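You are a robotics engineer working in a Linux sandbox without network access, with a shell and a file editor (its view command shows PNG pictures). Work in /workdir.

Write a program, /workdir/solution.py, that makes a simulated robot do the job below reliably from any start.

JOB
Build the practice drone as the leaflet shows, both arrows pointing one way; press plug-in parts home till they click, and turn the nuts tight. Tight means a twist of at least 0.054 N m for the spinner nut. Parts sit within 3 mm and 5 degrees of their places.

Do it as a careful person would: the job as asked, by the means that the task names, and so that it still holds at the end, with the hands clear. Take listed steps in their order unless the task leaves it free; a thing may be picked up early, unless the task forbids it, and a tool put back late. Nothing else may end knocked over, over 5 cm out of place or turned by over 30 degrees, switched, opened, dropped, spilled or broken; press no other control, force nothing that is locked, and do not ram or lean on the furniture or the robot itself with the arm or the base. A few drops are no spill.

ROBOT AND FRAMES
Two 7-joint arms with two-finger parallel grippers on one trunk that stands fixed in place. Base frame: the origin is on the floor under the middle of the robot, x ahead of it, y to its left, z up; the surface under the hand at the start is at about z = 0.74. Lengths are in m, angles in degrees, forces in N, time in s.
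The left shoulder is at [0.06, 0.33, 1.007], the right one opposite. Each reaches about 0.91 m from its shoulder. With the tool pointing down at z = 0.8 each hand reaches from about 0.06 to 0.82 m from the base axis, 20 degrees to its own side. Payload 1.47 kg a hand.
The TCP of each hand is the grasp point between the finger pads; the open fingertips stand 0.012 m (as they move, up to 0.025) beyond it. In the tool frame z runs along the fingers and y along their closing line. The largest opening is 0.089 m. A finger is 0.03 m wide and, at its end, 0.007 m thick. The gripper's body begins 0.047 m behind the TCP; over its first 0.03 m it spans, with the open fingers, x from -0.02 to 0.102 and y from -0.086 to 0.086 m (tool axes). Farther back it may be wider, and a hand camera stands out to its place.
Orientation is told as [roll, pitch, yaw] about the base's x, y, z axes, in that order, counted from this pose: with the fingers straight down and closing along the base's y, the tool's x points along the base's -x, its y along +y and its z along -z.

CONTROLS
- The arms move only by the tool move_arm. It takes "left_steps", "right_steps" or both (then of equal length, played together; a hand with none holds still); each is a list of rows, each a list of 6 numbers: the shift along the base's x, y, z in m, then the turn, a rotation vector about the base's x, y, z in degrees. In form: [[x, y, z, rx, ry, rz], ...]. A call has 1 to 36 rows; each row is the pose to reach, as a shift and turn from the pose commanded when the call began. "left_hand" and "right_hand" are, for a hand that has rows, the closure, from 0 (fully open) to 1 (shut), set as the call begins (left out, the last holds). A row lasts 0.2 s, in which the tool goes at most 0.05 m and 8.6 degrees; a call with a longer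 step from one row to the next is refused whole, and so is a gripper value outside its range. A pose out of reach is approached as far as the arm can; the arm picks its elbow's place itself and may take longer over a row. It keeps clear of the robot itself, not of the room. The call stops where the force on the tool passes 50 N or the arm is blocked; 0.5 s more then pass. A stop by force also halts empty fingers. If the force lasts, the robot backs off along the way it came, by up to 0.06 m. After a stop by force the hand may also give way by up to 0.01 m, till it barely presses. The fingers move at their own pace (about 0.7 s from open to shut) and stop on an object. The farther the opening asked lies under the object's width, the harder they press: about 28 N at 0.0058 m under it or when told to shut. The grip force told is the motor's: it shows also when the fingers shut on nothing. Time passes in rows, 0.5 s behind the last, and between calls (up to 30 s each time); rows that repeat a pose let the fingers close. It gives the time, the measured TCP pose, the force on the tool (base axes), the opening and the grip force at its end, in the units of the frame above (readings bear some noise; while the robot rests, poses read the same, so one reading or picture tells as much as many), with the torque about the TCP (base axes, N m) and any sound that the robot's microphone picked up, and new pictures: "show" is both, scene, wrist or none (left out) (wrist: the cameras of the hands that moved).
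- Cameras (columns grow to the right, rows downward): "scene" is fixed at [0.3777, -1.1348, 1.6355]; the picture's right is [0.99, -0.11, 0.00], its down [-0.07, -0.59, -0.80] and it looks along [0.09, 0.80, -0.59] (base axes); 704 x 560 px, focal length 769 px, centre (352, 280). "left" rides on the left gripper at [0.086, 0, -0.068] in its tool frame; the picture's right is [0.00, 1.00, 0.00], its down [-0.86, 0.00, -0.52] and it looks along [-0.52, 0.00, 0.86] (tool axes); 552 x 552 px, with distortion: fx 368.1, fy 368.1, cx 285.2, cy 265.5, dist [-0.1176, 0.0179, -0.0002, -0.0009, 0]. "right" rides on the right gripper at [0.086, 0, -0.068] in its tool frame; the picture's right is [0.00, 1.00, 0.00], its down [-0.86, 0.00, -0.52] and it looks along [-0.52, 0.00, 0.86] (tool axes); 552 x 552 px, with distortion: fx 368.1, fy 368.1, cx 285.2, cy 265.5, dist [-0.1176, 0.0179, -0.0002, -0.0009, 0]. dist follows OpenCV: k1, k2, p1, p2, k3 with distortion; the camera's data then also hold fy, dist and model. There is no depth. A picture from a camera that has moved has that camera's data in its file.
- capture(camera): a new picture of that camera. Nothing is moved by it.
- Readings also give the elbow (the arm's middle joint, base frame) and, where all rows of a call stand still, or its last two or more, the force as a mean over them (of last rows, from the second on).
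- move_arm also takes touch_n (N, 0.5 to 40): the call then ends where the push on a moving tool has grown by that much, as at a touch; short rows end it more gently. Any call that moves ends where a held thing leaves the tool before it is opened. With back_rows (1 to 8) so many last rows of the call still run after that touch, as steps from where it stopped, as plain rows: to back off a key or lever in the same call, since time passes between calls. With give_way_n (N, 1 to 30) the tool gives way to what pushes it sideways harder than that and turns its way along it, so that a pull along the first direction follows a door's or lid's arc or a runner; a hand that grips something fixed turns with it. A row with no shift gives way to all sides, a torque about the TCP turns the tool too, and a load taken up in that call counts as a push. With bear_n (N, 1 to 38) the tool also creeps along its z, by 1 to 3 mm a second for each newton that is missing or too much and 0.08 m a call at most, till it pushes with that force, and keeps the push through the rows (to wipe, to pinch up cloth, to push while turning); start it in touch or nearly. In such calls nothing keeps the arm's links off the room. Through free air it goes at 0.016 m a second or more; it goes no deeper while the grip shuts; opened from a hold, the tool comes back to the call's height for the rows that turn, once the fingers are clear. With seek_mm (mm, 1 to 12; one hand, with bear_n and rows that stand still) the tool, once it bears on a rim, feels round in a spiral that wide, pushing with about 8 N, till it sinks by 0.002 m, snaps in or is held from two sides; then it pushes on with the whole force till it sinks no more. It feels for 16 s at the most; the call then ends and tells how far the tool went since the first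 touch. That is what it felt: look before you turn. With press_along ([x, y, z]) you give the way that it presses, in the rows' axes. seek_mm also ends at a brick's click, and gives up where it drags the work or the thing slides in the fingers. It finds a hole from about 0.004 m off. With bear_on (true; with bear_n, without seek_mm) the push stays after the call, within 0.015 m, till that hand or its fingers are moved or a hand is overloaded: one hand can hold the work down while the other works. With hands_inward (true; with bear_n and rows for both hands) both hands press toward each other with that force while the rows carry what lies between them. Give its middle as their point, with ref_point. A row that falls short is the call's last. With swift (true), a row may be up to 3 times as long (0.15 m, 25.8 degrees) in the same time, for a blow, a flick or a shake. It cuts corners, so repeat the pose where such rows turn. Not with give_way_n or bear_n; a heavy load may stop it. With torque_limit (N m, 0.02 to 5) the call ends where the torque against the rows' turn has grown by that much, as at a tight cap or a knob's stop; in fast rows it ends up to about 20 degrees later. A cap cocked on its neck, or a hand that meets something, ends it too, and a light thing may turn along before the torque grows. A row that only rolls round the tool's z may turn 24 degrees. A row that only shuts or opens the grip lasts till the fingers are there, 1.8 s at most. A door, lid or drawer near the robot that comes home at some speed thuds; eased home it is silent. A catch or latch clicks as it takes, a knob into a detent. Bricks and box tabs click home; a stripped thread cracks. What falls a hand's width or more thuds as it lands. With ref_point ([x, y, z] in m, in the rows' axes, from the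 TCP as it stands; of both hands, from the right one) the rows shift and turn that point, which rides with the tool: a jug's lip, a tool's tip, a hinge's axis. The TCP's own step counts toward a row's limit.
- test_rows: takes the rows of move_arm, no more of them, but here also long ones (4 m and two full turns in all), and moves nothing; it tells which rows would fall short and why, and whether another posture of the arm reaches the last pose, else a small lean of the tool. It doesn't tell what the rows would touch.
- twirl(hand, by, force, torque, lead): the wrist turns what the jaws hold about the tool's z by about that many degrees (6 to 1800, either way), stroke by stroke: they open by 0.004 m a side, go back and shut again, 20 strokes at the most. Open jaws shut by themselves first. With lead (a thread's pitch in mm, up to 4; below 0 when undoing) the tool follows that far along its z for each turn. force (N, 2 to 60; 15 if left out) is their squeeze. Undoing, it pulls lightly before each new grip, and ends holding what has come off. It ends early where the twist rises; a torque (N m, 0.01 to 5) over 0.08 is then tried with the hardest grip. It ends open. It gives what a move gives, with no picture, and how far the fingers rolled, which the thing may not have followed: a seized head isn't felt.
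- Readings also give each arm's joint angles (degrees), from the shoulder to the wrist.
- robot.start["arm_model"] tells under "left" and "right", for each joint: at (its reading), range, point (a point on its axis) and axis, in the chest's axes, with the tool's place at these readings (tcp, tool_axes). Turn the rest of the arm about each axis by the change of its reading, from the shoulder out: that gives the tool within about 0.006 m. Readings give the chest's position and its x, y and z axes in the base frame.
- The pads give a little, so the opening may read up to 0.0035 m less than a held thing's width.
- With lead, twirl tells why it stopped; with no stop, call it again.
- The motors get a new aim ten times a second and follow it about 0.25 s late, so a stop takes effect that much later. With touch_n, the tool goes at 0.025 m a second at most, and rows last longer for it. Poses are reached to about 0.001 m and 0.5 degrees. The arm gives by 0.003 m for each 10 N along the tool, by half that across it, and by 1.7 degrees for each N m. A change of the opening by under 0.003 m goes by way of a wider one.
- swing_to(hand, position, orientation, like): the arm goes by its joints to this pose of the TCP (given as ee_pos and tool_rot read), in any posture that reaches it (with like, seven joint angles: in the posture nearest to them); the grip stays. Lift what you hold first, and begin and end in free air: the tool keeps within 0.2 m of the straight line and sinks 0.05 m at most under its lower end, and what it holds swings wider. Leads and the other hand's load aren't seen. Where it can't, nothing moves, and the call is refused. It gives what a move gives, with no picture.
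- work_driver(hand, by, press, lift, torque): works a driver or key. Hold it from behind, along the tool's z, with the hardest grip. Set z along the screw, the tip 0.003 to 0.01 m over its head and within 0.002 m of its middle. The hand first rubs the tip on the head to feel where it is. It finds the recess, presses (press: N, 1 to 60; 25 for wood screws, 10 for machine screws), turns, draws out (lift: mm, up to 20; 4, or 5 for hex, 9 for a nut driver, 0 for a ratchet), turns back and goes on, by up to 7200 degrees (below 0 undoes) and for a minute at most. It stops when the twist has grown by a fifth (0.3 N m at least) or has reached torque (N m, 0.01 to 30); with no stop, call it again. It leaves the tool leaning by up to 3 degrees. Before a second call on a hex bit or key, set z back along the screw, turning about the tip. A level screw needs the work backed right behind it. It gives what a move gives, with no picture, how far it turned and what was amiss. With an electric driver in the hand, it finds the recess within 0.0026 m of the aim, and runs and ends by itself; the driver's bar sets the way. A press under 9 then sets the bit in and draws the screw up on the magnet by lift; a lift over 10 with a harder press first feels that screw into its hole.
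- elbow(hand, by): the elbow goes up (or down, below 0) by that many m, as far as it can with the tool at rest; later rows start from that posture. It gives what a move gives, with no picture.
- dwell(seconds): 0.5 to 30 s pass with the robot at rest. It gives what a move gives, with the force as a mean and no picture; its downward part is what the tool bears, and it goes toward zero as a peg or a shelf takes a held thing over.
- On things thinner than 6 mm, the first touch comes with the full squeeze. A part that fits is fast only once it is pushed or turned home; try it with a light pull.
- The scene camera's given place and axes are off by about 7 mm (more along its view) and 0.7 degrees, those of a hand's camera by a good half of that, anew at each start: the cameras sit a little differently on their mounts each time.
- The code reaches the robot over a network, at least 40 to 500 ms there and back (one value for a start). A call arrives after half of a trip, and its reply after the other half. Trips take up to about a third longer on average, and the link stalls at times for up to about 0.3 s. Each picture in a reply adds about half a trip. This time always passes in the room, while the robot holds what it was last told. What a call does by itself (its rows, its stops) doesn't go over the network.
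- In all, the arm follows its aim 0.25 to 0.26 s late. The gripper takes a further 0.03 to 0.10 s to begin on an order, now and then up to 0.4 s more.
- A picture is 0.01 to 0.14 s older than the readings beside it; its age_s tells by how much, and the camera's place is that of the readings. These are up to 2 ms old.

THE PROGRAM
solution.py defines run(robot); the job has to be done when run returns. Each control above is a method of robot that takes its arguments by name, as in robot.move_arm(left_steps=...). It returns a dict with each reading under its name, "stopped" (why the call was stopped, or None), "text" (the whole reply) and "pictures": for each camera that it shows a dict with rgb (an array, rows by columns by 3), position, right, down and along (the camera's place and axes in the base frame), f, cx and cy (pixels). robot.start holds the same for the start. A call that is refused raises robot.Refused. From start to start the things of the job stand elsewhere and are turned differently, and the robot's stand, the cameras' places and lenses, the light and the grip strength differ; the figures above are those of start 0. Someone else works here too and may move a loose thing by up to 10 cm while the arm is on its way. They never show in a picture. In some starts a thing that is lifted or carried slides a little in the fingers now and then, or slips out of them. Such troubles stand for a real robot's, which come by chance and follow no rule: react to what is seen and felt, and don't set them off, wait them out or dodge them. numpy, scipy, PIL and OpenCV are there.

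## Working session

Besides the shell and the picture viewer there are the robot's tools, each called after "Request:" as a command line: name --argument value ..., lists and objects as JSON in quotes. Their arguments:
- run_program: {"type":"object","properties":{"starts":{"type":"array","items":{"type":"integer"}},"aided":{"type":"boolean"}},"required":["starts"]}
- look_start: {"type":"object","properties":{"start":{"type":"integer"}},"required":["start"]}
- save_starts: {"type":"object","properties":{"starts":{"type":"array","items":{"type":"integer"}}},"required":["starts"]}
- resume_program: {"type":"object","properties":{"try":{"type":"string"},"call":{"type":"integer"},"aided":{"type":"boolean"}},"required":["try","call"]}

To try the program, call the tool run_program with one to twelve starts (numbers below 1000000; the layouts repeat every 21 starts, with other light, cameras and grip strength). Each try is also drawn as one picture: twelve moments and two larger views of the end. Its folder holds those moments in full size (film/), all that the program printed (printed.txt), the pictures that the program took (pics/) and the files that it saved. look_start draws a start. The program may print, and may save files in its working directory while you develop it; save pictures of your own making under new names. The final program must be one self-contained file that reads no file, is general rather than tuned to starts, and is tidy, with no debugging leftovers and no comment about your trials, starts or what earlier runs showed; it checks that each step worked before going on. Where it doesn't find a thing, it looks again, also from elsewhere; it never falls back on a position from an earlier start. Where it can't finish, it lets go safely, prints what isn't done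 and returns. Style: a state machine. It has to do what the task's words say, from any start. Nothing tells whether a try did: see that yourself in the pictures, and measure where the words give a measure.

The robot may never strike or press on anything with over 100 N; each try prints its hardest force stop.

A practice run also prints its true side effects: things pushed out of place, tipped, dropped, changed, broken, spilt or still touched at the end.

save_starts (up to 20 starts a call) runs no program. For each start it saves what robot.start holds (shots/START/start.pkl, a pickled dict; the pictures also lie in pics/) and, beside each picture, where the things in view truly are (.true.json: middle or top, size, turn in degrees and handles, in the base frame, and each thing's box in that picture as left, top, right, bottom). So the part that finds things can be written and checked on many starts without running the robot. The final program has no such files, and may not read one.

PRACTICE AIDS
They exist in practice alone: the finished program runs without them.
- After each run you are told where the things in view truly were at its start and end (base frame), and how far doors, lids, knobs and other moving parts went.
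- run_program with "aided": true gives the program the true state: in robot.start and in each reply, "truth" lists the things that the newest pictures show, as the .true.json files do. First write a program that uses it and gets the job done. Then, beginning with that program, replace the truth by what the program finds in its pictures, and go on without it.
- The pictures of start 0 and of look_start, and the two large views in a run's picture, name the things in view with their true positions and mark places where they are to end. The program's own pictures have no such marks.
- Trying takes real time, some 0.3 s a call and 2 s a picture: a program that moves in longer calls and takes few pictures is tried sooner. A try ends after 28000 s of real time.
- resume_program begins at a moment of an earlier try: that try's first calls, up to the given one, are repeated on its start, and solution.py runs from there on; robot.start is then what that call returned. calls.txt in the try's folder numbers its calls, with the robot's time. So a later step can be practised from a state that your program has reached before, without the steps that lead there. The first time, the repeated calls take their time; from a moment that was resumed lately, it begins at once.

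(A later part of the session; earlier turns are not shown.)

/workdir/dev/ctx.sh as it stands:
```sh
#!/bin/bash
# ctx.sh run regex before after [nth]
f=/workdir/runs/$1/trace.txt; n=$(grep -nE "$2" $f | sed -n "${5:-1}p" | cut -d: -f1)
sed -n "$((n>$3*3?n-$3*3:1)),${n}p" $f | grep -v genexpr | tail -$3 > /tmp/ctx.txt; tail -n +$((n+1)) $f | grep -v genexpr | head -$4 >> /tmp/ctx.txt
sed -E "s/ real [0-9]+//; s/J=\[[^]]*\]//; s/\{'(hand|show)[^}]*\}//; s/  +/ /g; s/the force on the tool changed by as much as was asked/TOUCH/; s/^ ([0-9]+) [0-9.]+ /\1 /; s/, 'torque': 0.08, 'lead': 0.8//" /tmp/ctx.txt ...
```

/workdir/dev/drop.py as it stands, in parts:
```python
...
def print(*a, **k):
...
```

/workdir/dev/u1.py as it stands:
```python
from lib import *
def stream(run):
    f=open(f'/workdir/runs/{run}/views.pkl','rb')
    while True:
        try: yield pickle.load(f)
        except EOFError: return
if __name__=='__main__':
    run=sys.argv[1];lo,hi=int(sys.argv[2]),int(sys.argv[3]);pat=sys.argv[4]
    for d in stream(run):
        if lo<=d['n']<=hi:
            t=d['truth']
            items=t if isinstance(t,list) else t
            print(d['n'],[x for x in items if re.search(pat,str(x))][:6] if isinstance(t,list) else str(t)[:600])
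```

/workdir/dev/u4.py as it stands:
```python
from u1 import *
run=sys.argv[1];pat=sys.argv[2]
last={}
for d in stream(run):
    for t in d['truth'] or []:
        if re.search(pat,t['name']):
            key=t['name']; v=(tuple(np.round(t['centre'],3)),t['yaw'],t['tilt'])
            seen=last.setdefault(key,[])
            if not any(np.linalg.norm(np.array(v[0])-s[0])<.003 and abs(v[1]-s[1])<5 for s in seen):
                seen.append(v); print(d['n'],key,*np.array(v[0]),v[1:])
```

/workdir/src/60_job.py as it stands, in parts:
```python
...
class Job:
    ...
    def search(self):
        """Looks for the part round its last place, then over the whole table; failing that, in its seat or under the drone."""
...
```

View /workdir/tmp/p.png

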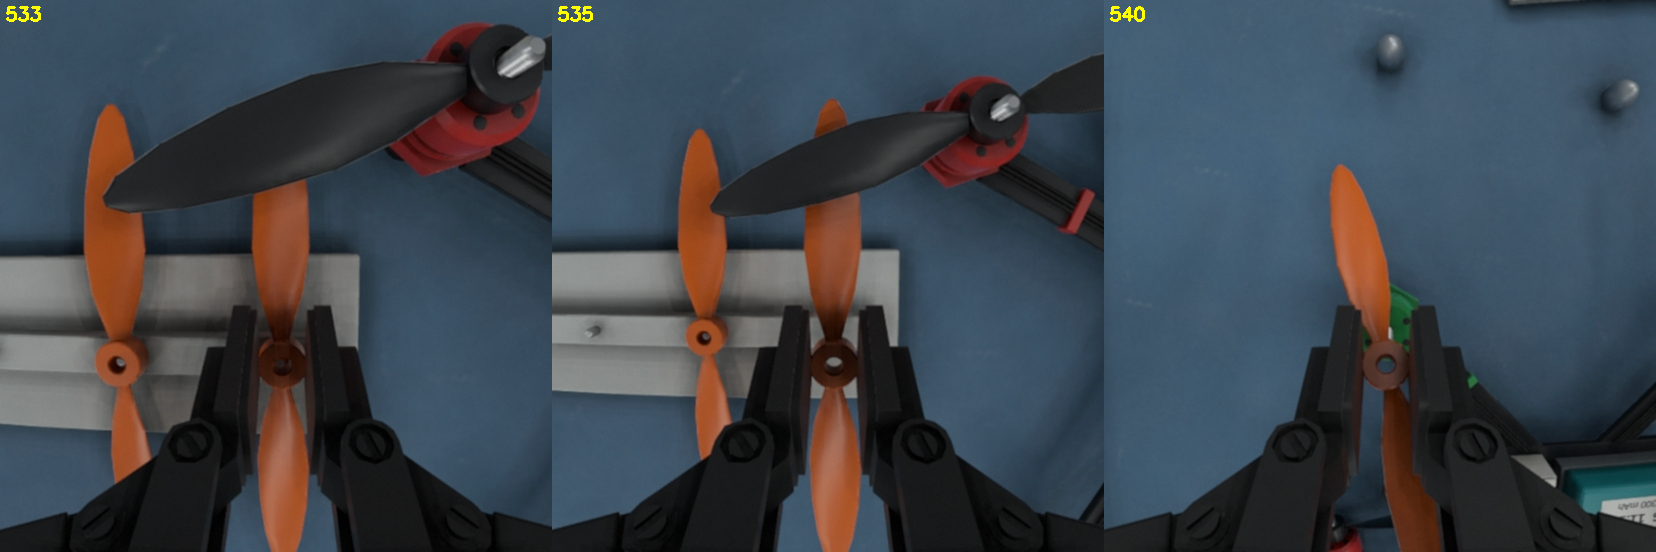

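```bash
cd /workdir && W=150 dev/ctx.sh 026_start41 "REFUSED" 6 0; echo ---; for k in 1 2 3 4; do W=130 dev/ctx.sh 026_start53 "black propeller has moved" 9 0 $k | grep -E "find|fit/grasp"; done; echo ---; grep -E "find orange|DROP orange" runs/026_start53/trace.txt | grep -v "\[\]" | sed -n 2,12p | sed -E 's/  +/ /g' | cut -c1-90; echo ---; grep -hE "passe[sd]|50 N" runs/026_start2[28]/trace.txt | sed -E 's/  +/ /g' | cut -c1-260; echo --- stray pops; for f in runs/02[356]*/trace.txt; do awk -v f=$f '/^[a-z_]+ \[/{s=$1" "$2$3} /pop/{if (s !~ /tighten|set_nut|press_motor/) print substr(f,6,11), s, $1}' $f; done | paste -sd'|'
```

```text
carry [battery]
292 l move_1 [ 660.6 -152.4 70.7] y-11.7 t19.8 F[ 0. 0.7 -1.4] w34.8 
293 l elbow {'by': 0.2} [ 660.7 -152.6 71. ] y-11.7 t19.8 F[ 0.6 0. -0.8] w34.8 
294 l move_10 [ 660.8 -152.4 118.4] y-11.7 t19.8 F[ 0.5 0.7 -1.6] w34.8 
295 l move_20 [659.4 -76.4 118.8] y-30.2 t19.9 F[1.6 0.6 0.5] w0.0 the held thing left the tool 
 REFUSED move_arm row 1 steps farther than a row can; nothing moved
---
 find black propeller: ['0.70 [700.4 506.1 14.8] y46.0 t0.4', '0.66 [716. 454.4 16. ] y22.0 t0.0']
 find black propeller: ['0.72 [716. 454.6 16. ] y22.0 t0.0', '0.60 [697.2 509.4 8. ] y45.9 t0.0']
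 find black propeller: ['0.69 [715.9 454.9 16. ] y22.0 t0.0']
 find black propeller: ['0.71 [700.7 506.3 16.3] y46.0 t0.9', '0.69 [715.8 455.2 16.3] y22.0 t3.3']
 find black propeller: []
 find black propeller: ['0.72 [716. 454.5 16. ] y22.0 t0.0', '0.64 [699. 510.6 8. ] y46.1 t0.0']
---
 find orange propeller: ['0.86 [731.8 403.2 16. ] y17.0 t0.0']
 find orange propeller: ['0.85 [747.3 351.8 16. ] y17.0 t0.0']
 find orange propeller: ['0.87 [511.4 247.1 0. ] y47.3 t0.0']
## DROP orange propeller on the yellow arm [592.8 47.8 145.6] y68.3 t9.7
 find orange propeller: ['0.70 [559. 72.5 9.2] y67.7 t77.0']
 find orange propeller: ['0.70 [559.3 72.7 8.6] y67.6 t76.1']
 find orange propeller: ['0.62 [559.3 72.4 8.6] y67.9 t77.6']
 find orange propeller: ['0.70 [559.3 72.5 8.9] y67.6 t76.9']
 find orange propeller: ['0.71 [559. 72.6 8.9] y67.6 t76.4']
 find orange propeller: ['0.62 [559.1 72.5 8.7] y67.9 t77.5']
 find orange propeller: ['0.70 [559.2 72.6 8.8] y67.7 t76.9']
---
 854 2471.3 l move_3 {'bear_n': 12, 'seek_mm': 3} [490.3 188.5 94.1] y-8.5 t0.6 F[0.6 1.1 0. ] w15.5 J=[ 28 131 -6 40 14] the force on the tool passed its limit at 50 N (the readings are from after the stop) {'the left tool went since the first touch': [-0.003
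 855 2478.5 l move_33 {'bear_n': 12} [493.3 187.8 92.8] y-9.1 t1.1 F[-1.3 3.7 10.5] w15.5 J=[ 27 131 -7 40 14] ['snap'] {'stops so far': '1, the hardest at 50 N'}
 856 2488.7 l twirl {'by': 900, 'force': 12, 'torque': 0.08, 'lead': 0.8} [493.4 187.5 93.2] y-10.4 t1.3 F[-1.2 0. -0.2] w24.9 J=[ 27 131 -7 39 13] the twist at the wrist rose to the torque asked for {'stops so far': '1, the hardest at 50 N', 'fingers rolled':
 857 2489.8 l move_3 {'hand': 0.73} [493.4 187.5 93.2] y-10.4 t1.3 F[-0.8 0.5 -1. ] w24.0 J=[ 27 131 -7 39 13] {'stops so far': '1, the hardest at 50 N'}
 858 2490.8 l move_2 [493.4 187.5 98.5] y-10.5 t0.3 F[ 0.5 -0.2 0. ] w24.0 J=[ 27 130 -6 42 12] {'stops so far': '1, the hardest at 50 N'}
 859 2501.4 l twirl {'by': 900, 'force': 20, 'torque': 0.08, 'lead': 0.8} [493.4 187.2 98.6] y-14.0 t0.2 F[ 0.1 -0.7 1. ] w24.9 J=[ 27 130 -6 42 9] the twist at the wrist rose to the torque asked for {'stops so far': '1, the hardest at 50 N', 'fingers rolled':
 860 2502.5 l move_3 {'hand': 0.73} [493.4 187.2 98.6] y-14.0 t0.2 F[ 0.5 0.1 -0.6] w23.8 J=[ 27 130 -6 42 9] {'stops so far': '1, the hardest at 50 N'}
 861 2503.3 l move_1 [493.4 187.2 98.6] y-14.0 t0.2 F[ 0.1 -0.5 -0.3] w23.8 J=[ 27 130 -6 42 9] {'stops so far': '1, the hardest at 50 N'}
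 862 2505.0 l move_4 {'hand': 1.0} [493.4 187.2 98.6] y-14.0 t0.2 F[0.8 0.1 0.9] w15.7 J=[ 27 130 -6 42 9] {'stops so far': '1, the hardest at 50 N'}
 863 2506.2 l move_3 {'hand': 0.77} [493.4 187.2 98.6] y-14.0 t0.2 F[-0.4 -0.2 0.8] w20.2 J=[ 27 130 -6 42 9] {'stops so far': '1, the hardest at 50 N'}
 864 2507.4 l move_3 {'bear_n': 10} [493.4 186.9 85.8] y-14.0 t0.3 F[-0.4 -0.5 0.3] w20.2 J=[ 27 130 -8 40 10] {'stops so far': '1, the hardest at 50 N'}
 865 2509.9 l move_10 [493. 186.3 135.7] y-13.9 t0.1 F[ 0.1 0.5 -0.7] w20.2 J=[ 28 128 -3 48 7] {'stops so far': '1, the hardest at 50 N'}
 866 2510.7 l move_1 {'show': 'wrist'} [493. 186.3 135.4] y-13.9 t0.1 F[-0.2 0.1 0.4] w20.2 J=[ 28 128 -3 48 7] {'stops so far': '1, the hardest at 50 N'}
 867 2514.9 l move_17 {'hand': 0.0} [611. 36.5 240. ] y-2.7 t0.2 F[ 0. 0.1 -0.9] w88.6 J=[ 26 72 -14 78 33] {'stops so far': '1, the hardest at 50 N'}
 868 2515.7 l move_1 {'show': 'wrist'} [610.9 36.5 239.9] y-2.7 t0.2 F[-0.2 -0.4 -0.8] w88.6 J=[ 26 72 -14 78 33] {'stops so far': '1, the hardest at 50 N'}
 869 2520.3 l move_20 {'hand': 0.0} [506.8 -60.7 239.7] y-91.7 t0.1 F[ 0.1 -1. 0.1] w88.6 J=[ 46 82 -22 76 -37] {'stops so far': '1, the hardest at 50 N'}
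 870 2521.1 l move_1 {'hand': 0.0} [505.9 -60.3 239.8] y-92.6 t0.1 F[-0.4 -0.5 0. ] w88.6 J=[ 46 83 -22 76 -38] {'stops so far': '1, the hardest at 50 N'}
 871 2521.8 l move_1 {'show': 'wrist'} [505.8 -60.3 239.8] y-92.6 t0.1 F[-0.3 0.6 -0.1] w88.6 J=[ 46 83 -22 76 -38] {'stops so far': '1, the hardest at 50 N'}
 872 2528.1 l swing [330.6 599.6 309.9] y44.8 t0.1 F[0.2 0.3 0. ] w88.6 J=[ -1 122 0 77 0] {'stops so far': '1, the hardest at 50 N'}
 793 2127.3 r twirl {'by': 900, 'force': 20, 'torque': 0.08, 'lead': 0.8} [457.2 -31.3 99.5] y53.9 t0.4 F[ 0.5 -0.3 -0.1] w16.8 J=[ 18 121 -7 44 -12] the force on the tool passed its limit at 50 N (the readings are from after the stop) {'stops so far': '1, the
 794 2128.5 r move_3 {'hand': 0.73} [457.4 -31.5 99.5] y53.9 t0.4 F[-0.6 -0.3 -0.6] w23.6 J=[ 18 121 -7 44 -12] {'stops so far': '1, the hardest at 50 N'}
 795 2129.3 r move_1 [457.3 -31.5 98.4] y53.9 t0.3 F[-0.6 0.1 0.3] w23.6 J=[ 18 121 -7 44 -12] {'stops so far': '1, the hardest at 50 N'}
 796 2178.9 r twirl {'by': 900, 'force': 20, 'torque': 0.08, 'lead': 0.8} [456.9 -31.8 96.3] y-126.1 t0.1 F[ 0.7 -0.2 0.4] w24.5 J=[ -4 121 2 44 162] {'stops so far': '1, the hardest at 50 N', 'fingers rolled': 900.0, 'strokes': 6}
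 797 2180.2 r move_3 {'hand': 0.73} [456.9 -31.7 96.3] y-126.1 t0.1 F[ 0.1 0.3 -0.1] w24.5 J=[ -4 121 2 44 162] {'stops so far': '1, the hardest at 50 N'}
 798 2181.0 r move_1 [456.7 -31.7 98.6] y-126.1 t0.2 F[ 0.1 1.6 -0.1] w24.5 J=[ -4 121 2 44 162] {'stops so far': '1, the hardest at 50 N'}
 799 2232.9 r twirl {'by': 900, 'force': 20, 'torque': 0.08, 'lead': 0.8} [457.2 -32.5 98.7] y34.2 t0.0 F[ 0.7 -0.1 0.4] w24.5 J=[ 16 121 -6 44 7] the twist at the wrist rose to the torque asked for {'stops so far': '1, the hardest at 50 N', 'fingers rolled': 
 800 2234.1 r move_3 {'hand': 0.73} [457.2 -32.5 98.7] y34.2 t0.0 F[ 0.5 0.6 -0.6] w24.5 J=[ 16 121 -6 44 7] {'stops so far': '1, the hardest at 50 N'}
 801 2234.9 r move_1 [457.2 -32.5 98.6] y34.2 t0.0 F[-0.1 0.1 0.7] w24.5 J=[ 16 121 -6 44 7] {'stops so far': '1, the hardest at 50 N'}
 802 2236.7 r move_4 {'hand': 1.0} [457.2 -32.5 98.7] y34.2 t0.0 F[-0.7 0. -0.5] w15.4 J=[ 16 121 -6 44 7] {'stops so far': '1, the hardest at 50 N'}
 803 2238.3 r move_5 [457.4 -32.6 98.7] y37.6 t0.0 F[ 0.9 -1.1 0.4] w15.4 J=[ 16 121 -6 44 4] {'stops so far': '1, the hardest at 50 N'}
 804 2239.8 r move_3 {'hand': 0.77} [457.4 -32.6 98.7] y37.6 t0.0 F[-0.1 0.6 -0.8] w19.6 J=[ 16 121 -6 44 4] {'stops so far': '1, the hardest at 50 N'}
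 805 2241.0 r move_3 {'bear_n': 10} [457.7 -31.8 92.4] y37.6 t0.3 F[-1.6 -0.3 7.9] w20.0 J=[ 16 121 -7 43 4] ['snap'] {'stops so far': '1, the hardest at 50 N'}
 806 2243.6 r move_10 [456.4 -33.2 137.8] y37.6 t0.0 F[ 0.6 -0.3 0. ] w19.7 J=[ 17 119 -4 50 2] {'stops so far': '1, the hardest at 50 N'}
 807 2244.4 r move_1 {'show': 'wrist'} [456.6 -33. 138. ] y37.6 t0.0 F[ 0.4 -0.4 -0.5] w19.7 J=[ 17 119 -4 50 2] {'stops so far': '1, the hardest at 50 N'}
 808 2247.8 r move_12 [457.2 -31.7 220.2] y37.6 t0.0 F[ 0. -0.2 0.8] w19.7 J=[ 18 112 -2 63 1] {'stops so far': '1, the hardest at 50 N'}
 809 2250.7 r swing [ 331.1 -599.6 310.1] y-44.9 t0.2 F[0. 0.4 0.7] w19.7 J=[ -1 122 0 76 0] {'stops so far': '1, the hardest at 50 N'}
 810 2255.3 l move_20 {'hand': 0.0} [561.4 296.2 107.7] y-2.8 t0.5 F[ 0.3 -0.2 0.8] w88.7 J=[ 22 119 -9 46 8] {'stops so far': '1, the hardest at 50 N'}
 811 2256.9 l move_5 {'hand': 0.0} [575.4 277.1 95.2] y-5.4 t0.5 F[-0.5 -0.1 0.3] w88.7 J=[ 22 116 -11 46 8] {'stops so far': '1, the hardest at 50 N'}
 812 2257.7 l move_1 {'show': 'wrist'} [574.8 278. 95. ] y-5.4 t0.5 F[-0.1 0.2 -1.5] w88.7 J=[ 22 116 -11 46 8] {'stops so far': '1, the hardest at 50 N'}
 813 2262.4 l move_20 {'hand': 0.0} [547.5 246.2 93.6] y53.3 t30.9 F[-0.4 -0.3 0. ] w88.7 J=[ 5 129 -52 40 113] {'stops so far': '1, the hardest at 50 N'}
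 814 2263.2 l move_1 {'hand': 0.0} [547.4 245.2 93.7] y53.8 t30.9 F[0.4 0.3 0.4] w88.7 J=[ 5 128 -51 41 113] {'stops so far': '1, the hardest at 50 N'}
 815 2264.4 l move_3 {'hand': 0.0} [546.6 245.4 84.8] y53.8 t30.9 F[ 0.1 0.9 -0.2] w88.7 J=[ 5 128 -52 40 114] {'stops so far': '1, the hardest at 50 N'}
 816 2265.2 l move_1 {'show': 'wrist'} [546.6 245.4 85.2] y53.8 t30.9 F[0. 0.3 0.7] w88.7 J=[ 5 128 -52 40 114] {'stops so far': '1, the hardest at 50 N'}
 817 2267.1 l move_3 [547.1 245.8 93. ] y53.8 t30.9 F[-0.1 -0.6 0.4] w88.7 J=[ 5 128 -51 40 113] {'stops so far': '1, the hardest at 50 N'}
 818 2271.7 l move_20 {'hand': 0.68} [571.6 278.1 93. ] y-0.3 t0.4 F[ 0.3 -0.2 0.2] w28.2 J=[ 22 117 -10 45 13] {'stops so far': '1, the hardest at 50 N'}
 819 2272.6 l move_1 {'hand': 0.68} [571.7 278.8 93.2] y-0.6 t0.0 F[-0.4 -0.2 -0.6] w28.2 J=[ 22 117 -10 45 12] {'stops so far': '1, the hardest at 50 N'}
 820 2275.0 l move_9 {'touch_n': 8, 'hand': 0.68} [572. 279.2 61.9] y-0.6 t0.0 F[ 0.8 0.4 -0.9] w28.2 J=[ 21 118 -12 41 14] {'stops so far': '1, the hardest at 50 N'}
 821 2275.8 l move_1 {'show': 'wrist'} [571.8 278.9 62.2] y-0.6 t0.1 F[0.3 0.1 0.2] w28.2 J=[ 21 118 -12 41 14] {'stops so far': '1, the hardest at 50 N'}
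 822 2276.7 l move_1 [571.9 277.7 62. ] y-0.6 t0.1 F[0.1 1. 0.2] w28.2 J=[ 21 118 -12 41 14] {'stops so far': '1, the hardest at 50 N'}
 823 2279.7 l move_12 {'touch_n': 5} [570.9 278.1 26.8] y-0.6 t0.0 F[-0.4 -0.6 0. ] w28.2 J=[ 19 118 -14 36 15] {'stops so far': '1, the hardest at 50 N'}
 824 2281.4 l move_4 {'hand': 1.0} [570.9 278.1 26.8] y-0.6 t0.0 F[ 0.7 0.3 -0.2] w15.9 J=[ 19 118 -14 36 15] {'stops so far': '1, the hardest at 50 N'}
 825 2282.2 l move_1 {'show': 'wrist'} [570.9 278.1 26.9] y-0.6 t0.0 F[-0.3 0.6 -0.3] w15.9 J=[ 19 118 -14 36 15] {'stops so far': '1, the hardest at 50 N'}
 826 2284.5 l move_8 [571.5 277.5 59.8] y-0.6 t0.1 F[-0.1 -0.4 0. ] w15.9 J=[ 20 118 -12 41 14] {'stops so far': '1, the hardest at 50 N'}
 827 2285.3 l move_1 {'show': 'wrist'} [571.4 277.5 59.6] y-0.6 t0.0 F[ 0.2 -0.5 -0.8] w15.9 J=[ 20 118 -12 41 14] {'stops so far': '1, the hardest at 50 N'}
 828 2288.2 l move_11 [571.3 276.9 127.3] y-0.6 t0.1 F[0.5 0.2 0.3] w15.9 J=[ 22 115 -8 50 11] {'stops so far': '1, the hardest at 50 N'}
 829 2292.1 l move_16 [459.4 180. 128.6] y-15.7 t0.4 F[ 0.8 -0.3 0. ] w15.9 J=[ 30 134 0 46 5] {'stops so far': '1, the hardest at 50 N'}
 830 2293.0 l move_1 {'show': 'wrist'} [459.7 180.2 128.7] y-15.6 t0.4 F[ 0.2 0.2 -0.4] w15.9 J=[ 30 134 0 46 5] {'stops so far': '1, the hardest at 50 N'}
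 831 2295.1 l move_6 [459.9 179.4 110.1] y-16.1 t0.1 F[ 0.4 0.4 -0.4] w15.9 J=[ 30 136 -2 42 6] {'stops so far': '1, the hardest at 50 N'}
 832 2297.8 l move_12 {'touch_n': 3} [459.1 179.4 101. ] y-16.1 t0.1 F[ 0.2 0.2 -1.1] w15.9 J=[ 29 136 -3 41 6] ['pop'] the force on the tool changed by as much as was asked {'stops so far': '1, the hardest at 50 N'}
 833 2355.0 l twirl {'by': 900, 'force': 12, 'torque': 0.08, 'lead': 0.8} [459.1 178.9 100.2] y-16.1 t1.1 F[0.6 0. 1.2] w24.8 J=[ 15 137 -2 39 7] {'stops so far': '1, the hardest at 50 N', 'fingers rolled': 900.0, 'strokes': 7}
 834 2356.7 l move_3 {'hand': 0.73} [459.1 178.9 100.3] y-16.1 t1.1 F[-0.6 0.1 1. ] w24.0 J=[ 15 137 -2 39 7] {'stops so far': '1, the hardest at 50 N'}
 835 2357.8 l move_2 [458.9 179.2 98.6] y-16.2 t0.2 F[0.5 0.5 0.2] w24.0 J=[ 15 136 -1 40 5] {'stops so far': '1, the hardest at 50 N'}
 836 2415.1 l twirl {'by': 900, 'force': 20, 'torque': 0.08, 'lead': 0.8} [459.7 179.5 96. ] y-16.5 t0.4 F[0.2 0.6 0.7] w24.9 J=[ 11 136 0 40 4] {'stops so far': '1, the hardest at 50 N', 'fingers rolled': 900.0, 'strokes': 7}
 837 2416.3 l move_3 {'hand': 0.73} [459.7 179.5 96. ] y-16.5 t0.4 F[-0.2 0.6 -0.5] w24.9 J=[ 11 136 0 40 4] {'stops so far': '1, the hardest at 50 N'}
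 838 2417.1 l move_1 [459.5 179.7 98.4] y-16.5 t0.4 F[ 1.2 -0.6 -0.1] w24.9 J=[ 11 136 0 40 4] {'stops so far': '1, the hardest at 50 N'}
 839 2451.1 l twirl {'by': 900, 'force': 20, 'torque': 0.08, 'lead': 0.8} [459.4 178.9 97.4] y22.8 t0.3 F[-0.6 0.7 -1.2] w24.9 J=[ 9 136 -1 40 44] the twist at the wrist rose to the torque asked for {'stops so far': '1, the hardest at 50 N', 'fingers rolled': 
 840 2452.3 l move_3 {'hand': 0.73} [459.3 178.9 97.4] y22.8 t0.3 F[ 0.3 -0.2 -0.3] w24.9 J=[ 9 136 -1 40 44] {'stops so far': '1, the hardest at 50 N'}
 841 2453.1 l move_1 [459.5 179.8 99. ] y22.8 t0.3 F[-0.2 1.3 0.1] w24.9 J=[ 9 136 -1 41 44] {'stops so far': '1, the hardest at 50 N'}
 842 2454.8 l move_4 {'hand': 1.0} [459.4 179.9 98.9] y22.8 t0.3 F[-0.4 -0.1 0. ] w15.4 J=[ 9 136 -1 41 44] {'stops so far': '1, the hardest at 50 N'}
 843 2456.4 l move_5 [459.3 179.4 98.8] y26.4 t0.3 F[ 0.2 0.8 -0.2] w15.4 J=[ 9 136 -1 41 48] {'stops so far': '1, the hardest at 50 N'}
 844 2457.8 l move_3 {'hand': 0.77} [459.2 179.4 98.8] y26.4 t0.3 F[ 0.3 -0.1 -0.6] w19.7 J=[ 9 136 -1 41 48] {'stops so far': '1, the hardest at 50 N'}
 845 2459.0 l move_3 {'bear_n': 10} [459.9 179.3 92.8] y26.4 t0.1 F[-3.3 1.6 10.6] w19.9 J=[ 9 136 -1 39 48] ['snap'] {'stops so far': '1, the hardest at 50 N'}
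 846 2461.6 l move_10 [459.6 179.1 138. ] y26.4 t0.1 F[ 1.2 -0.5 0.3] w19.9 J=[ 9 134 0 47 47] {'stops so far': '1, the hardest at 50 N'}
 847 2462.4 l move_1 {'show': 'wrist'} [459.6 179.1 137.7] y26.4 t0.1 F[ 0. 0. -0.2] w19.9 J=[ 9 134 0 47 47] {'stops so far': '1, the hardest at 50 N'}
 848 2466.5 l move_15 {'hand': 0.68} [459.1 179.7 146.6] y-15.6 t0.0 F[ 0.5 -0.2 0.1] w28.0 J=[ 9 133 0 49 5] {'stops so far': '1, the hardest at 50 N'}
 849 2467.3 l move_1 {'show': 'wrist'} [458.9 179.8 146.2] y-15.5 t0.0 F[ 0.1 -0.7 0.2] w28.0 J=[ 9 133 0 49 5] {'stops so far': '1, the hardest at 50 N'}
 850 2468.2 l move_1 [458.9 179.7 146.3] y-15.5 t0.0 F[ 0.1 -0.3 0.1] w28.0 J=[ 9 133 0 49 5] {'stops so far': '1, the hardest at 50 N'}
 851 2472.1 l move_16 {'touch_n': 5} [458.3 179.9 98.2] y-15.5 t0.1 F[ 1.2 -0.4 -0.4] w28.0 J=[ 9 136 -1 40 6] {'stops so far': '1, the hardest at 50 N'}
 852 2473.7 l move_4 {'hand': 1.0} [458.3 179.7 98.5] y-15.5 t0.0 F[ 0.4 -0.9 0. ] w16.2 J=[ 9 136 -1 40 6] {'stops so far': '1, the hardest at 50 N'}
 853 2475.4 l move_5 [458.9 179.1 110. ] y-15.5 t0.1 F[-0.2 -0.4 -0.3] w16.2 J=[ 9 136 0 42 6] ['pop'] {'stops so far': '1, the hardest at 50 N'}
 854 2477.5 l move_7 [442.5 164.3 111.7] y-15.6 t0.1 F[ 0.2 -0.8 0. ] w16.2 J=[ 10 138 0 42 8] {'stops so far': '1, the hardest at 50 N'}
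 855 2479.1 l move_3 {'hand': 0.44} [442.6 164.4 111.8] y-15.5 t0.1 F[-0.4 0.2 -0.3] w50.0 J=[ 10 138 0 42 8] {'stops so far': '1, the hardest at 50 N'}
 856 2482.5 l move_14 [443.1 164.3 190.2] y-15.5 t0.0 F[ 0.5 -0.2 -0.4] w50.0 J=[ 10 131 2 56 7] {'stops so far': '1, the hardest at 50 N'}
 857 2484.7 l move_8 [443.2 164.5 220. ] y-15.5 t0.0 F[-0.5 -0.2 0. ] w50.0 J=[ 10 128 2 61 6] {'stops so far': '1, the hardest at 50 N'}
< truncated lines 111-151 >
... '1, the hardest at 50 N'}
 899 2590.6 l move_20 {'hand': 0.0} [619.5 -10.9 239.8] y-56.2 t0.4 F[ 0.5 0.7 -0.3] w89.0 J=[ 46 56 -32 88 -11] {'stops so far': '1, the hardest at 50 N'}
 900 2591.4 l move_1 {'hand': 0.0} [619. -11.6 239.7] y-57.0 t0.3 F[-0.7 -0.2 -0.4] w89.0 J=[ 46 55 -32 88 -12] {'stops so far': '1, the hardest at 50 N'}
 901 2592.2 l move_1 {'show': 'wrist'} [619.1 -11.4 239.6] y-57.0 t0.4 F[ 0.3 -0.3 0.3] w89.0 J=[ 46 55 -32 88 -12] {'stops so far': '1, the hardest at 50 N'}
 902 2596.8 l move_18 {'hand': 0.0} [475.5 174.8 183.9] y-20.5 t0.1 F[0.5 0.2 0.2] w89.0 J=[ 52 127 3 56 -2] {'stops so far': '1, the hardest at 50 N'}
 903 2597.6 l move_1 {'show': 'wrist'} [475.6 174.4 184. ] y-20.6 t0.1 F[-0.2 -0.4 0.2] w89.0 J=[ 52 127 3 56 -2] {'stops so far': '1, the hardest at 50 N'}
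 904 2602.3 l move_20 {'hand': 0.0} [429.2 156.4 178.6] y38.5 t30.4 F[0.4 0.8 0.1] w89.0 J=[ 74 145 20 41 58] {'stops so far': '1, the hardest at 50 N'}
 905 2603.3 l move_2 {'hand': 0.0} [428.6 155.8 178.6] y39.3 t30.9 F[-0.3 -1.2 0.7] w89.0 J=[ 74 144 20 42 59] {'stops so far': '1, the hardest at 50 N'}
 906 2604.2 l move_1 {'show': 'wrist'} [428.6 155.8 178.6] y39.3 t30.9 F[-0.2 -0.3 -0.3] w89.0 J=[ 74 144 20 42 59] {'stops so far': '1, the hardest at 50 N'}
 907 2606.3 l elbow {'by': 0.2} [429. 155.9 178.9] y39.7 t31.0 F[0.2 1. 0.5] w89.0 J=[ 41 144 -29 44 96] {'stops so far': '1, the hardest at 50 N'}
 908 2610.5 l move_18 {'hand': 0.0} [648.7 125.1 239. ] y33.4 t0.3 F[0.1 0.3 0. ] w89.0 J=[ 32 72 -18 78 62] {'stops so far': '1, the hardest at 50 N'}
 909 2611.3 l move_1 {'show': 'wrist'} [648.6 125.5 239.1] y33.4 t0.3 F[-1. 0.2 0.5] w89.0 J=[ 32 72 -18 78 62] {'stops so far': '1, the hardest at 50 N'}
 910 2616.0 l move_20 {'hand': 0.0} [618.4 -9.8 240.4] y-56.2 t0.4 F[ 0.7 -0.1 0.1] w89.0 J=[ 46 56 -32 88 -11] {'stops so far': '1, the hardest at 50 N'}
 911 2616.8 l move_1 {'hand': 0.0} [618.1 -10.7 240.7] y-57.1 t0.4 F[ 0.6 -0.7 0.5] w89.0 J=[ 46 56 -32 88 -12] {'stops so far': '1, the hardest at 50 N'}
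 912 2617.7 l move_1 {'show': 'wrist'} [618.2 -10.6 240.6] y-57.1 t0.4 F[ 0.3 -0.7 0.5] w89.0 J=[ 46 56 -32 88 -12] {'stops so far': '1, the hardest at 50 N'}
 913 2628.4 l move_20 {'hand': 0.0} [417.4 136.9 110. ] y-28.1 t0.2 F[-0.9 -0.5 0. ] w89.0 J=[ 54 140 3 42 -2] {'stops so far': '1, the hardest at 50 N'}
 914 2629.2 l move_1 {'show': 'wrist'} [417.4 136.8 110. ] y-28.2 t0.2 F[ 0.9 0.6 -0.8] w89.0 J=[ 54 140 3 42 -2] {'stops so far': '1, the hardest at 50 N'}
 915 2633.9 l move_20 {'hand': 0.0} [374.4 123.4 102.5] y30.8 t30.5 F[ 0.1 -0.6 0. ] w89.0 J=[ 85 154 25 28 62] {'stops so far': '1, the hardest at 50 N'}
 916 2634.9 l move_2 {'hand': 0.0} [373.1 123.8 101.5] y31.9 t30.8 F[0.9 0.1 0. ] w89.0 J=[ 85 154 26 29 63] {'stops so far': '1, the hardest at 50 N'}
 917 2635.8 l move_1 {'show': 'wrist'} [373.2 123.4 101.8] y31.9 t30.8 F[-0.4 0.6 -0.2] w89.0 J=[ 85 154 26 29 63] {'stops so far': '1, the hardest at 50 N'}
 918 2638.9 l elbow {'by': 0.2} [373.3 123.4 101.6] y31.8 t30.8 F[ 0.4 -0.2 0. ] w89.0 J=[ 57 153 -36 32 108] {'stops so far': '1, the hardest at 50 N'}
 919 2642.5 l move_15 {'hand': 0.68} [368.6 125.7 94.4] y25.2 t59.9 F[0.4 0.1 0.6] w27.4 J=[ 96 154 -61 38 143] {'stops so far': '1, the hardest at 50 N'}
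 920 2644.7 l move_8 {'touch_n': 8, 'hand': 0.68} [368.2 125.4 68.5] y25.2 t59.9 F[ 0.5 -0.9 -0.2] w27.4 J=[105 153 -60 33 146] {'stops so far': '1, the hardest at 50 N'}
 921 2645.6 l move_1 {'show': 'wrist'} [368.1 125.6 68.4] y25.2 t59.9 F[0.1 0.3 0.1] w27.4 J=[105 153 -60 33 146] {'stops so far': '1, the hardest at 50 N'}
 922 2646.5 l move_1 [368.5 126.3 68.4] y24.6 t59.9 F[ 0.5 -0.1 0. ] w27.4 J=[104 154 -61 33 147] {'stops so far': '1, the hardest at 50 N'}
 923 2649.9 l move_14 {'touch_n': 5} [368.8 125.5 29.2] y24.7 t59.9 F[-0.4 0.4 0.4] w27.4 J=[115 151 -60 27 152] {'stops so far': '1, the hardest at 50 N'}
 924 2651.6 l move_4 {'hand': 1.0} [368.8 125.6 29.3] y24.7 t59.9 F[ 0.1 -0.1 0.1] w15.7 J=[115 151 -60 27 152] {'stops so far': '1, the hardest at 50 N'}
 925 2652.4 l move_1 {'show': 'wrist'} [368.8 125.6 29.3] y24.7 t59.9 F[ 0.6 -1.1 0. ] w15.7 J=[115 151 -60 27 152] {'stops so far': '1, the hardest at 50 N'}
 926 2654.7 l move_8 [367.9 126.1 60.9] y25.1 t60.1 F[ 0.1 0. -0.7] w15.7 J=[107 153 -62 32 149] {'stops so far': '1, the hardest at 50 N'}
 927 2655.5 l move_1 {'show': 'wrist'} [367.9 126.2 60.8] y25.0 t60.1 F[ 0.5 0.3 -1.1] w15.7 J=[107 153 -62 32 149] {'stops so far': '1, the hardest at 50 N'}
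 928 2656.9 l elbow {'by': 0.2} [368.1 126.1 60.7] y25.1 t60.1 F[ 0.5 -0.4 -1. ] w15.7 J=[127 152 -76 48 157] {'stops so far': '1, the hardest at 50 N'}
 929 2659.9 l move_12 [368.5 126. 139.9] y25.1 t60.1 F[ 0.7 -1.2 0.6] w15.7 J=[123 153 -79 72 146] {'stops so far': '1, the hardest at 50 N'}
 930 2664.5 l move_20 [571.7 292.6 139.6] y24.8 t28.3 F[-0.5 -0.2 -0.4] w15.7 J=[ 76 80 -39 99 54] {'stops so far': '1, the hardest at 50 N'}
 931 2665.6 l move_2 [576.4 297. 138.9] y24.8 t30.4 F[ 0.5 -0.6 -0.7] w15.7 J=[ 75 76 -38 102 53] {'stops so far': '1, the hardest at 50 N'}
 932 2668.8 l move_13 {'touch_n': 8} [575.8 297.1 91.1] y24.8 t30.4 F[-0.3 0.8 -0.4] w15.7 J=[ 73 79 -41 97 52] {'stops so far': '1, the hardest at 50 N'}
 933 2669.6 l move_1 {'show': 'wrist'} [575.9 297.1 91.6] y24.8 t30.4 F[ 0. -0.1 -0.5] w15.7 J=[ 73 79 -41 97 52] {'stops so far': '1, the hardest at 50 N'}
 934 2672.0 l move_8 {'touch_n': 2.5} [575.7 298.7 65.4] y24.6 t30.0 F[ 0.2 0.2 -1.2] w15.7 J=[ 71 80 -42 94 52] {'stops so far': '1, the hardest at 50 N'}
 935 2674.0 l move_7 {'touch_n': 2.5} [575.8 299. 59.3] y24.6 t30.0 F[-0.4 -0.3 -0.2] w15.7 J=[ 71 81 -42 94 52] {'stops so far': '1, the hardest at 50 N'}
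 936 2675.4 l move_3 {'hand': 0.73} [575.8 298.9 59.4] y24.6 t30.0 F[ 0.6 0.9 -0.3] w24.8 J=[ 71 81 -42 94 52] {'stops so far': '1, the hardest at 50 N'}
 937 2678.1 l move_10 [576.6 298.1 109. ] y24.6 t30.0 F[-0.4 -0.1 0.1] w24.8 J=[ 74 79 -39 98 52] {'stops so far': '1, the hardest at 50 N'}
 938 2679.9 l elbow {'by': 0.2} [576.7 298.6 108.7] y24.7 t30.0 F[-0.4 0.4 0.6] w24.8 J=[26 81 -3 87 29] {'stops so far': '1, the hardest at 50 N'}
 939 2684.1 l move_18 {'hand': 0.0} [575.3 290.6 113.2] y-4.3 t0.1 F[-0.7 0.2 0.7] w88.4 J=[ 31 115 -13 49 9] {'stops so far': '1, the hardest at 50 N'}
 940 2684.9 l move_1 {'show': 'wrist'} [575.3 290.5 113.3] y-4.3 t0.1 F[-0.5 -1.6 -0.3] w88.4 J=[ 31 115 -13 49 9] {'stops so far': '1, the hardest at 50 N'}
 941 2689.6 l move_20 {'hand': 0.0} [539.8 260.4 108.2] y54.5 t30.3 F[-0.4 -0.2 -0.8] w88.4 J=[ 19 130 -51 43 111] {'stops so far': '1, the hardest at 50 N'}
 942 2690.6 l move_2 {'hand': 0.0} [539.1 260.6 107. ] y55.7 t30.9 F[ 0.5 -0.2 0.3] w88.4 J=[ 19 130 -52 43 114] {'stops so far': '1, the hardest at 50 N'}
 943 2691.4 l move_1 {'show': 'wrist'} [539.1 260.6 107. ] y55.6 t30.9 F[ 1. 0.1 -0.5] w88.4 J=[ 19 130 -52 43 113] {'stops so far': '1, the hardest at 50 N'}
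 944 2697.0 l move_20 {'hand': 0.68} [562.4 290.7 102.1] y-4.6 t0.6 F[-0.3 -0.6 0.1] w28.2 J=[ 28 119 -12 45 8] {'stops so far': '1, the hardest at 50 N'}
 945 2698.1 l move_2 {'hand': 0.68} [562.5 291.7 101.3] y-5.5 t0.4 F[0.5 0.7 0. ] w28.2 J=[ 31 119 -14 46 9] {'stops so far': '1, the hardest at 50 N'}
 946 2698.9 l move_1 {'show': 'wrist'} [562.5 291.9 101.5] y-5.5 t0.4 F[ 0.3 1. -0.4] w28.2 J=[ 31 119 -14 46 9] {'stops so far': '1, the hardest at 50 N'}
 947 2699.8 l move_1 [562.6 292.1 101.4] y-6.0 t0.1 F[-0.4 -0.3 -0.5] w28.2 J=[ 31 119 -13 46 8] {'stops so far': '1, the hardest at 50 N'}
 948 2703.0 l move_13 {'touch_n': 5} [561.9 291.6 64.7] y-6.0 t0.1 F[ 0.8 0.4 -0.7] w28.2 J=[ 29 120 -16 41 10] {'stops so far': '1, the hardest at 50 N'}
 949 2704.6 l move_4 {'hand': 1.0} [562.1 291.7 64.9] y-6.0 t0.1 F[-0.4 0.1 -0.2] w15.6 J=[ 29 120 -16 41 10] {'stops so far': '1, the hardest at 50 N'}
 950 2705.5 l move_1 {'show': 'wrist'} [562. 291.7 64.9] y-6.0 t0.1 F[ 0.9 -0.1 0.7] w15.6 J=[ 29 120 -16 41 10] {'stops so far': '1, the hardest at 50 N'}
 951 2707.8 l move_8 [561.5 292.4 96.9] y-6.0 t0.1 F[ 0.2 -0.5 -0.5] w15.6 J=[ 30 119 -13 46 8] {'stops so far': '1, the hardest at 50 N'}
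 952 2708.6 l move_1 {'show': 'wrist'} [561.6 292.4 96.7] y-6.0 t0.1 F[ 0.3 1. -0.8] w15.6 J=[ 30 119 -13 46 8] {'stops so far': '1, the hardest at 50 N'}
 953 2711.2 l move_9 [561.9 292.3 140.2] y-6.0 t0.1 F[ 0.6 0.1 -0.2] w15.6 J=[ 32 117 -9 52 5] {'stops so far': '1, the hardest at 50 N'}
 954 2715.1 l move_16 [460.8 179.7 140.2] y-30.5 t0.2 F[-0.4 -0.1 -0.8] w15.6 J=[ 40 133 1 48 -11] {'stops so far': '1, the hardest at 50 N'}
 955 2716.5 l move_4 {'touch_n': 8} [460.4 178.7 129.4] y-30.5 t0.2 F[-1.1 -0.1 -0.6] w15.6 J=[ 40 134 0 46 -10] {'stops so far': '1, the hardest at 50 N'}
 956 2717.3 l move_1 {'show': 'wrist'} [460.5 178.5 129.7] y-30.5 t0.2 F[ 0.6 -0.1 0.3] w15.6 J=[ 40 134 0 46 -10] {'stops so far': '1, the hardest at 50 N'}
 957 2719.2 l move_5 [459.4 179.4 116.6] y-30.5 t0.2 F[-0.6 -0.1 -1.1] w15.6 J=[ 40 135 -1 44 -9] {'stops so far': '1, the hardest at 50 N'}
 958 2723.4 l move_17 {'touch_n': 7} [459.9 179.7 95.5] y-30.5 t0.2 F[-0.9 0. 1. ] w15.6 J=[ 40 136 -5 40 -6] the force on the tool changed by as much as was asked {'stops so far': '1, the hardest at 50 N'}
 959 2734.4 l move_3 {'bear_n': 12, 'seek_mm': 3} [461.8 179. 93.5] y-30.5 t0.2 F[-0.4 -0.3 -0.3] w15.6 J=[ 39 136 -5 40 -6] it sank and bears again, or is held from two sides {'the left tool went since the first touch': [0.0021, -0.0008, -0.0019], 'stops so f
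 960 2741.6 l move_33 {'bear_n': 12} [463.2 178. 93.6] y-30.8 t0.3 F[-1.7 -0.5 9.6] w15.6 J=[ 38 136 -6 39 -6] ['snap'] {'stops so far': '1, the hardest at 50 N'}
 961 2752.2 l twirl {'by': 900, 'force': 12, 'torque': 0.08, 'lead': 0.8} [462.7 178. 93.8] y-32.0 t0.2 F[ 0.3 -0.5 -1. ] w24.9 J=[ 38 136 -5 40 -8] the twist at the wrist rose to the torque asked for {'stops so far': '1, the hardest at 50 N', 'fingers rolled'
 962 2753.4 l move_3 {'hand': 0.73} [462.7 178. 93.8] y-32.0 t0.2 F[ 0.1 0.3 -0.2] w24.9 J=[ 38 136 -5 40 -8] {'stops so far': '1, the hardest at 50 N'}
 963 2754.4 l move_2 [462.4 178. 98.6] y-32.0 t0.2 F[-0.6 0.4 -0.6] w24.9 J=[ 38 136 -4 40 -8] {'stops so far': '1, the hardest at 50 N'}
 964 2765.3 l twirl {'by': 900, 'force': 20, 'torque': 0.08, 'lead': 0.8} [462.5 178. 98.5] y-33.5 t0.3 F[ 0.8 -0.3 1.5] w24.9 J=[ 38 136 -4 40 -10] the twist at the wrist rose to the torque asked for {'stops so far': '1, the hardest at 50 N', 'fingers rolled'
 965 2766.5 l move_3 {'hand': 0.73} [462.5 178. 98.5] y-33.5 t0.3 F[-0.4 -0.1 -0.1] w24.9 J=[ 38 136 -4 40 -10] {'stops so far': '1, the hardest at 50 N'}
 966 2767.3 l move_1 [462.5 178. 98.5] y-33.5 t0.3 F[-0.7 -0.7 0.2] w24.9 J=[ 38 136 -4 40 -10] {'stops so far': '1, the hardest at 50 N'}
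 967 2769.0 l move_4 {'hand': 1.0} [462.5 177.9 98.6] y-33.5 t0.3 F[-1.3 -0.1 0.4] w15.6 J=[ 38 136 -5 41 -9] {'stops so far': '1, the hardest at 50 N'}
 968 2770.4 l move_3 {'hand': 0.77} [462.5 178. 98.6] y-33.5 t0.3 F[ 0.1 0.4 -0.3] w19.5 J=[ 38 136 -4 40 -10] {'stops so far': '1, the hardest at 50 N'}
 969 2771.6 l move_3 {'bear_n': 10} [464. 177.6 92.8] y-33.5 t0.3 F[-3.6 0.9 11.5] w20.0 J=[ 37 136 -6 39 -9] {'stops so far': '1, the hardest at 50 N'}
 970 2774.2 l move_10 [462.9 177.8 138. ] y-33.5 t0.3 F[-1.2 0.6 0.3] w19.7 J=[ 37 133 1 47 -13] {'stops so far': '1, the hardest at 50 N'}
 971 2775.1 l move_1 {'show': 'wrist'} [462.9 177.7 137.8] y-33.5 t0.3 F[0.3 0. 1. ] w19.7 J=[ 38 133 1 47 -13] {'stops so far': '1, the hardest at 50 N'}
 972 2779.6 l move_18 {'hand': 0.0} [649.2 125.6 240.3] y33.1 t0.4 F[0.5 0.5 0.2] w88.8 J=[ 26 71 -14 79 60] {'stops so far': '1, the hardest at 50 N'}
 973 2780.4 l move_1 {'show': 'wrist'} [649.1 125.6 240.4] y33.1 t0.4 F[ 0.2 -0.2 0.1] w88.8 J=[ 26 71 -14 78 60] {'stops so far': '1, the hardest at 50 N'}
 974 2785.1 l move_20 {'hand': 0.0} [620.4 -11. 239.7] y-56.1 t0.2 F[-0.2 0.3 0.5] w88.8 J=[ 40 56 -28 86 -13] {'stops so far': '1, the hardest at 50 N'}
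 975 2785.9 l move_1 {'hand': 0.0} [619.5 -12.4 239.6] y-56.9 t0.2 F[ 0.9 -0.1 0.9] w88.8 J=[ 40 56 -28 86 -14] {'stops so far': '1, the hardest at 50 N'}
 976 2786.7 l move_1 {'show': 'wrist'} [619.7 -12.1 239.1] y-56.8 t0.2 F[-0.1 0.1 -0.4] w88.8 J=[ 40 56 -28 86 -14] {'stops so far': '1, the hardest at 50 N'}
 977 2794.2 l move_20 {'hand': 0.0} [649.1 124. 239.9] y31.9 t0.1 F[ 0. 0.9 -0.4] w88.8 J=[ 27 72 -15 78 59] {'stops so far': '1, the hardest at 50 N'}
 978 2795.0 l move_1 {'hand': 0.0} [649.5 125.2 239.9] y32.8 t0.1 F[-0.7 0. 0.4] w88.8 J=[ 27 72 -15 78 60] {'stops so far': '1, the hardest at 50 N'}
 979 2795.8 l move_1 {'show': 'wrist'} [649.4 125.1 240. ] y32.7 t0.1 F[ 0.4 0. -0.3] w88.8 J=[ 27 72 -15 78 60] {'stops so far': '1, the hardest at 50 N'}
 980 2800.5 l move_20 {'hand': 0.0} [620.8 -10.2 240.9] y-55.8 t0.2 F[-0.2 0.1 -0.2] w88.8 J=[ 38 56 -26 86 -13] {'stops so far': '1, the hardest at 50 N'}
 981 2801.4 l move_1 {'hand': 0.0} [620.6 -11.4 239.9] y-56.7 t0.2 F[-0.1 0. 0.6] w88.8 J=[ 38 56 -26 86 -14] {'stops so far': '1, the hardest at 50 N'}
 982 2802.2 l move_1 {'show': 'wrist'} [620.6 -11.3 239.8] y-56.7 t0.2 F[-1.2 -0.5 -0.5] w88.8 J=[ 38 56 -26 86 -14] {'stops so far': '1, the hardest at 50 N'}
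 983 2806.4 l move_16 {'hand': 0.0} [471.2 -44.1 169.4] y-42.2 t0.3 F[ 0.5 0.2 -0.7] w88.8 J=[ 46 101 -22 62 14] {'stops so far': '1, the hardest at 50 N'}
 984 2807.2 l move_1 {'show': 'wrist'} [471.2 -44.1 169.4] y-42.2 t0.2 F[ 0.3 -0.8 0.2] w88.8 J=[ 46 101 -22 62 14] {'stops so far': '1, the hardest at 50 N'}
 985 2811.9 l move_20 {'hand': 0.0} [433.6 -60.1 162.3] y42.5 t29.2 F[1.8 0.6 0.1] w88.8 J=[ 29 103 -42 70 122] {'stops so far': '1, the hardest at 50 N'}
 986 2813.5 l move_5 {'hand': 0.0} [431. -61.1 160.7] y47.8 t30.8 F[ 0.1 -0.2 0.3] w88.8 J=[ 28 100 -42 75 127] {'stops so far': '1, the hardest at 50 N'}
 987 2814.3 l move_1 {'show': 'wrist'} [431. -61.2 160.7] y47.8 t30.8 F[ 0.3 0.3 -0.4] w88.8 J=[ 28 100 -42 75 127] {'stops so far': '1, the hardest at 50 N'}
 988 2819.2 l move_11 [432.3 -61.6 220.5] y47.7 t30.8 F[-0.2 0.1 0. ] w88.8 J=[ 28 95 -39 81 122] {'stops so far': '1, the hardest at 50 N'}
 989 2822.5 l swing [330.3 599.7 310. ] y45.0 t0.1 F[-0.7 0. -0.2] w88.8 J=[ 0 122 0 76 0] {'stops so far': '1, the hardest at 50 N'}
--- stray pops
023_start39 insert [blackpropeller] 408|023_start40 insert [orangepropeller] 364|025_start43 insert [orangepropeller] 416|025_start43 insert [orangepropeller] 445|025_start53 insert [orangepropeller] 544|025_start58 insert [orangepropeller] 508|025_start59 insert [canopy]real 113|026_start21 choose [spinnernut] 996|026_start22 choose [spinnernut] 753|026_start24 carry [orangepropeller] 537|026_start24 press_home [orangepropeller] 545|026_start28 choose [spinnernut] 853|026_start29 insert [orangepropeller] 562|026_start29 choose [spinnernut] 871|026_start33 choose [spinnernut] 1036|026_start41 choose [spinnernut] 1332
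```

```bash
cd /workdir && grep -E "DROP black|find black|^slide| plan .*|^## T" runs/026_start33/trace.txt | awk '/DROP black/{p=1} p' | grep -v "\[\]" | head -12 | sed -E 's/  +/ /g' | cut -c1-130; cd dev; python u4.py 026_start33 "black prop|frame" | tail -22 | cut -c1-80 | head -14; cd ..; python - <<'E'
import re,glob,collections,numpy as np
S=collections.defaultdict(list)
for f in glob.glob('runs/02[356]*/trace.txt'):
    prev=''
    for l in open(f):
        m=re.match(r'(carry|line_up|set_down|put_back) \[(.*)\]',l)
        if m: k=m[2].split()[-1];st=m[1]
        if re.search('fit/(track_held|<genexpr>)',l) and 'show' in prev and st=='line_up': S[k].append(float(l.split()[1]))
        prev=l
for k,v in S.items(): print(k,len(v),sorted(v)[:7])
E
```

```text
## DROP black propeller on the blue arm [449.9 -73.2 142.2] y-78.7 t0.3
## Trying again: dropped
 find black propeller: ['0.64 [443.5 -57.3 19.6] y144.2 t32.9']
 find black propeller: ['0.67 [443.5 -57.3 19.6] y144.2 t32.9']
 plan fit direct=False None 0.0s
 find black propeller: ['0.68 [443.3 -57.6 19.3] y144.1 t29.5']
 find black propeller: ['0.67 [443.3 -57.6 19.3] y144.0 t29.5']
 plan fit direct=False None 0.1s
## Trying again: there is no way to move the black propeller
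 plan fit direct=True left cost 62 lean 0 w16 from [443.3 -57.6 19.3] y144.1 t29.5 to [374.1 -33.9 60.5] y84.4 t0.0 0.1s
## Trying again: the black propeller is not where it was
## Trying again: the black propeller is not in sight
399 black propeller 0.633 0.115 0.805 (-86.0, 0)
415 black propeller 0.602 0.359 0.793 (-1.0, 0)
421 black propeller 0.441 -0.059 0.764 (-36.0, 27)
469 practice drone frame 0.49 0.061 0.761 (-96.0, 0)
469 black propeller 0.606 0.156 0.805 (-96.0, 0)
469 black propeller 0.294 0.017 0.028 (-176.0, 157)
496 black propeller 0.297 0.017 0.028 (-175.0, 158)
550 black propeller 0.3 0.016 0.027 (-175.0, 159)
570 practice drone frame 0.534 -0.074 0.761 (-85.0, 0)
570 black propeller 0.632 0.04 0.805 (-86.0, 0)
590 black propeller 0.303 0.016 0.027 (-174.0, 159)
692 black propeller 0.303 0.013 0.027 (-173.0, 160)
808 black propeller 0.303 0.009 0.027 (-170.0, 161)
864 black propeller 0.302 0.006 0.027 (-168.0, 161)
controller 24 [0.67, 0.67, 0.72, 0.74, 0.75, 0.75, 0.79]
canopy 28 [0.38, 0.58, 0.73, 0.81, 0.81, 0.83, 0.83]
battery 24 [0.53, 0.66, 0.67, 0.7, 0.73, 0.73, 0.74]
motor 97 [0.32, 0.36, 0.42, 0.54, 0.62, 0.66, 0.67]
mast 23 [0.61, 0.66, 0.7, 0.72, 0.73, 0.81, 0.83]
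propeller 93 [0.09, 0.12, 0.16, 0.18, 0.19, 0.21, 0.22]
nut 83 [0.48, 0.61, 0.63, 0.67, 0.67, 0.73, 0.73]
rotor 4 [0.57, 0.67, 0.71, 0.76]
```

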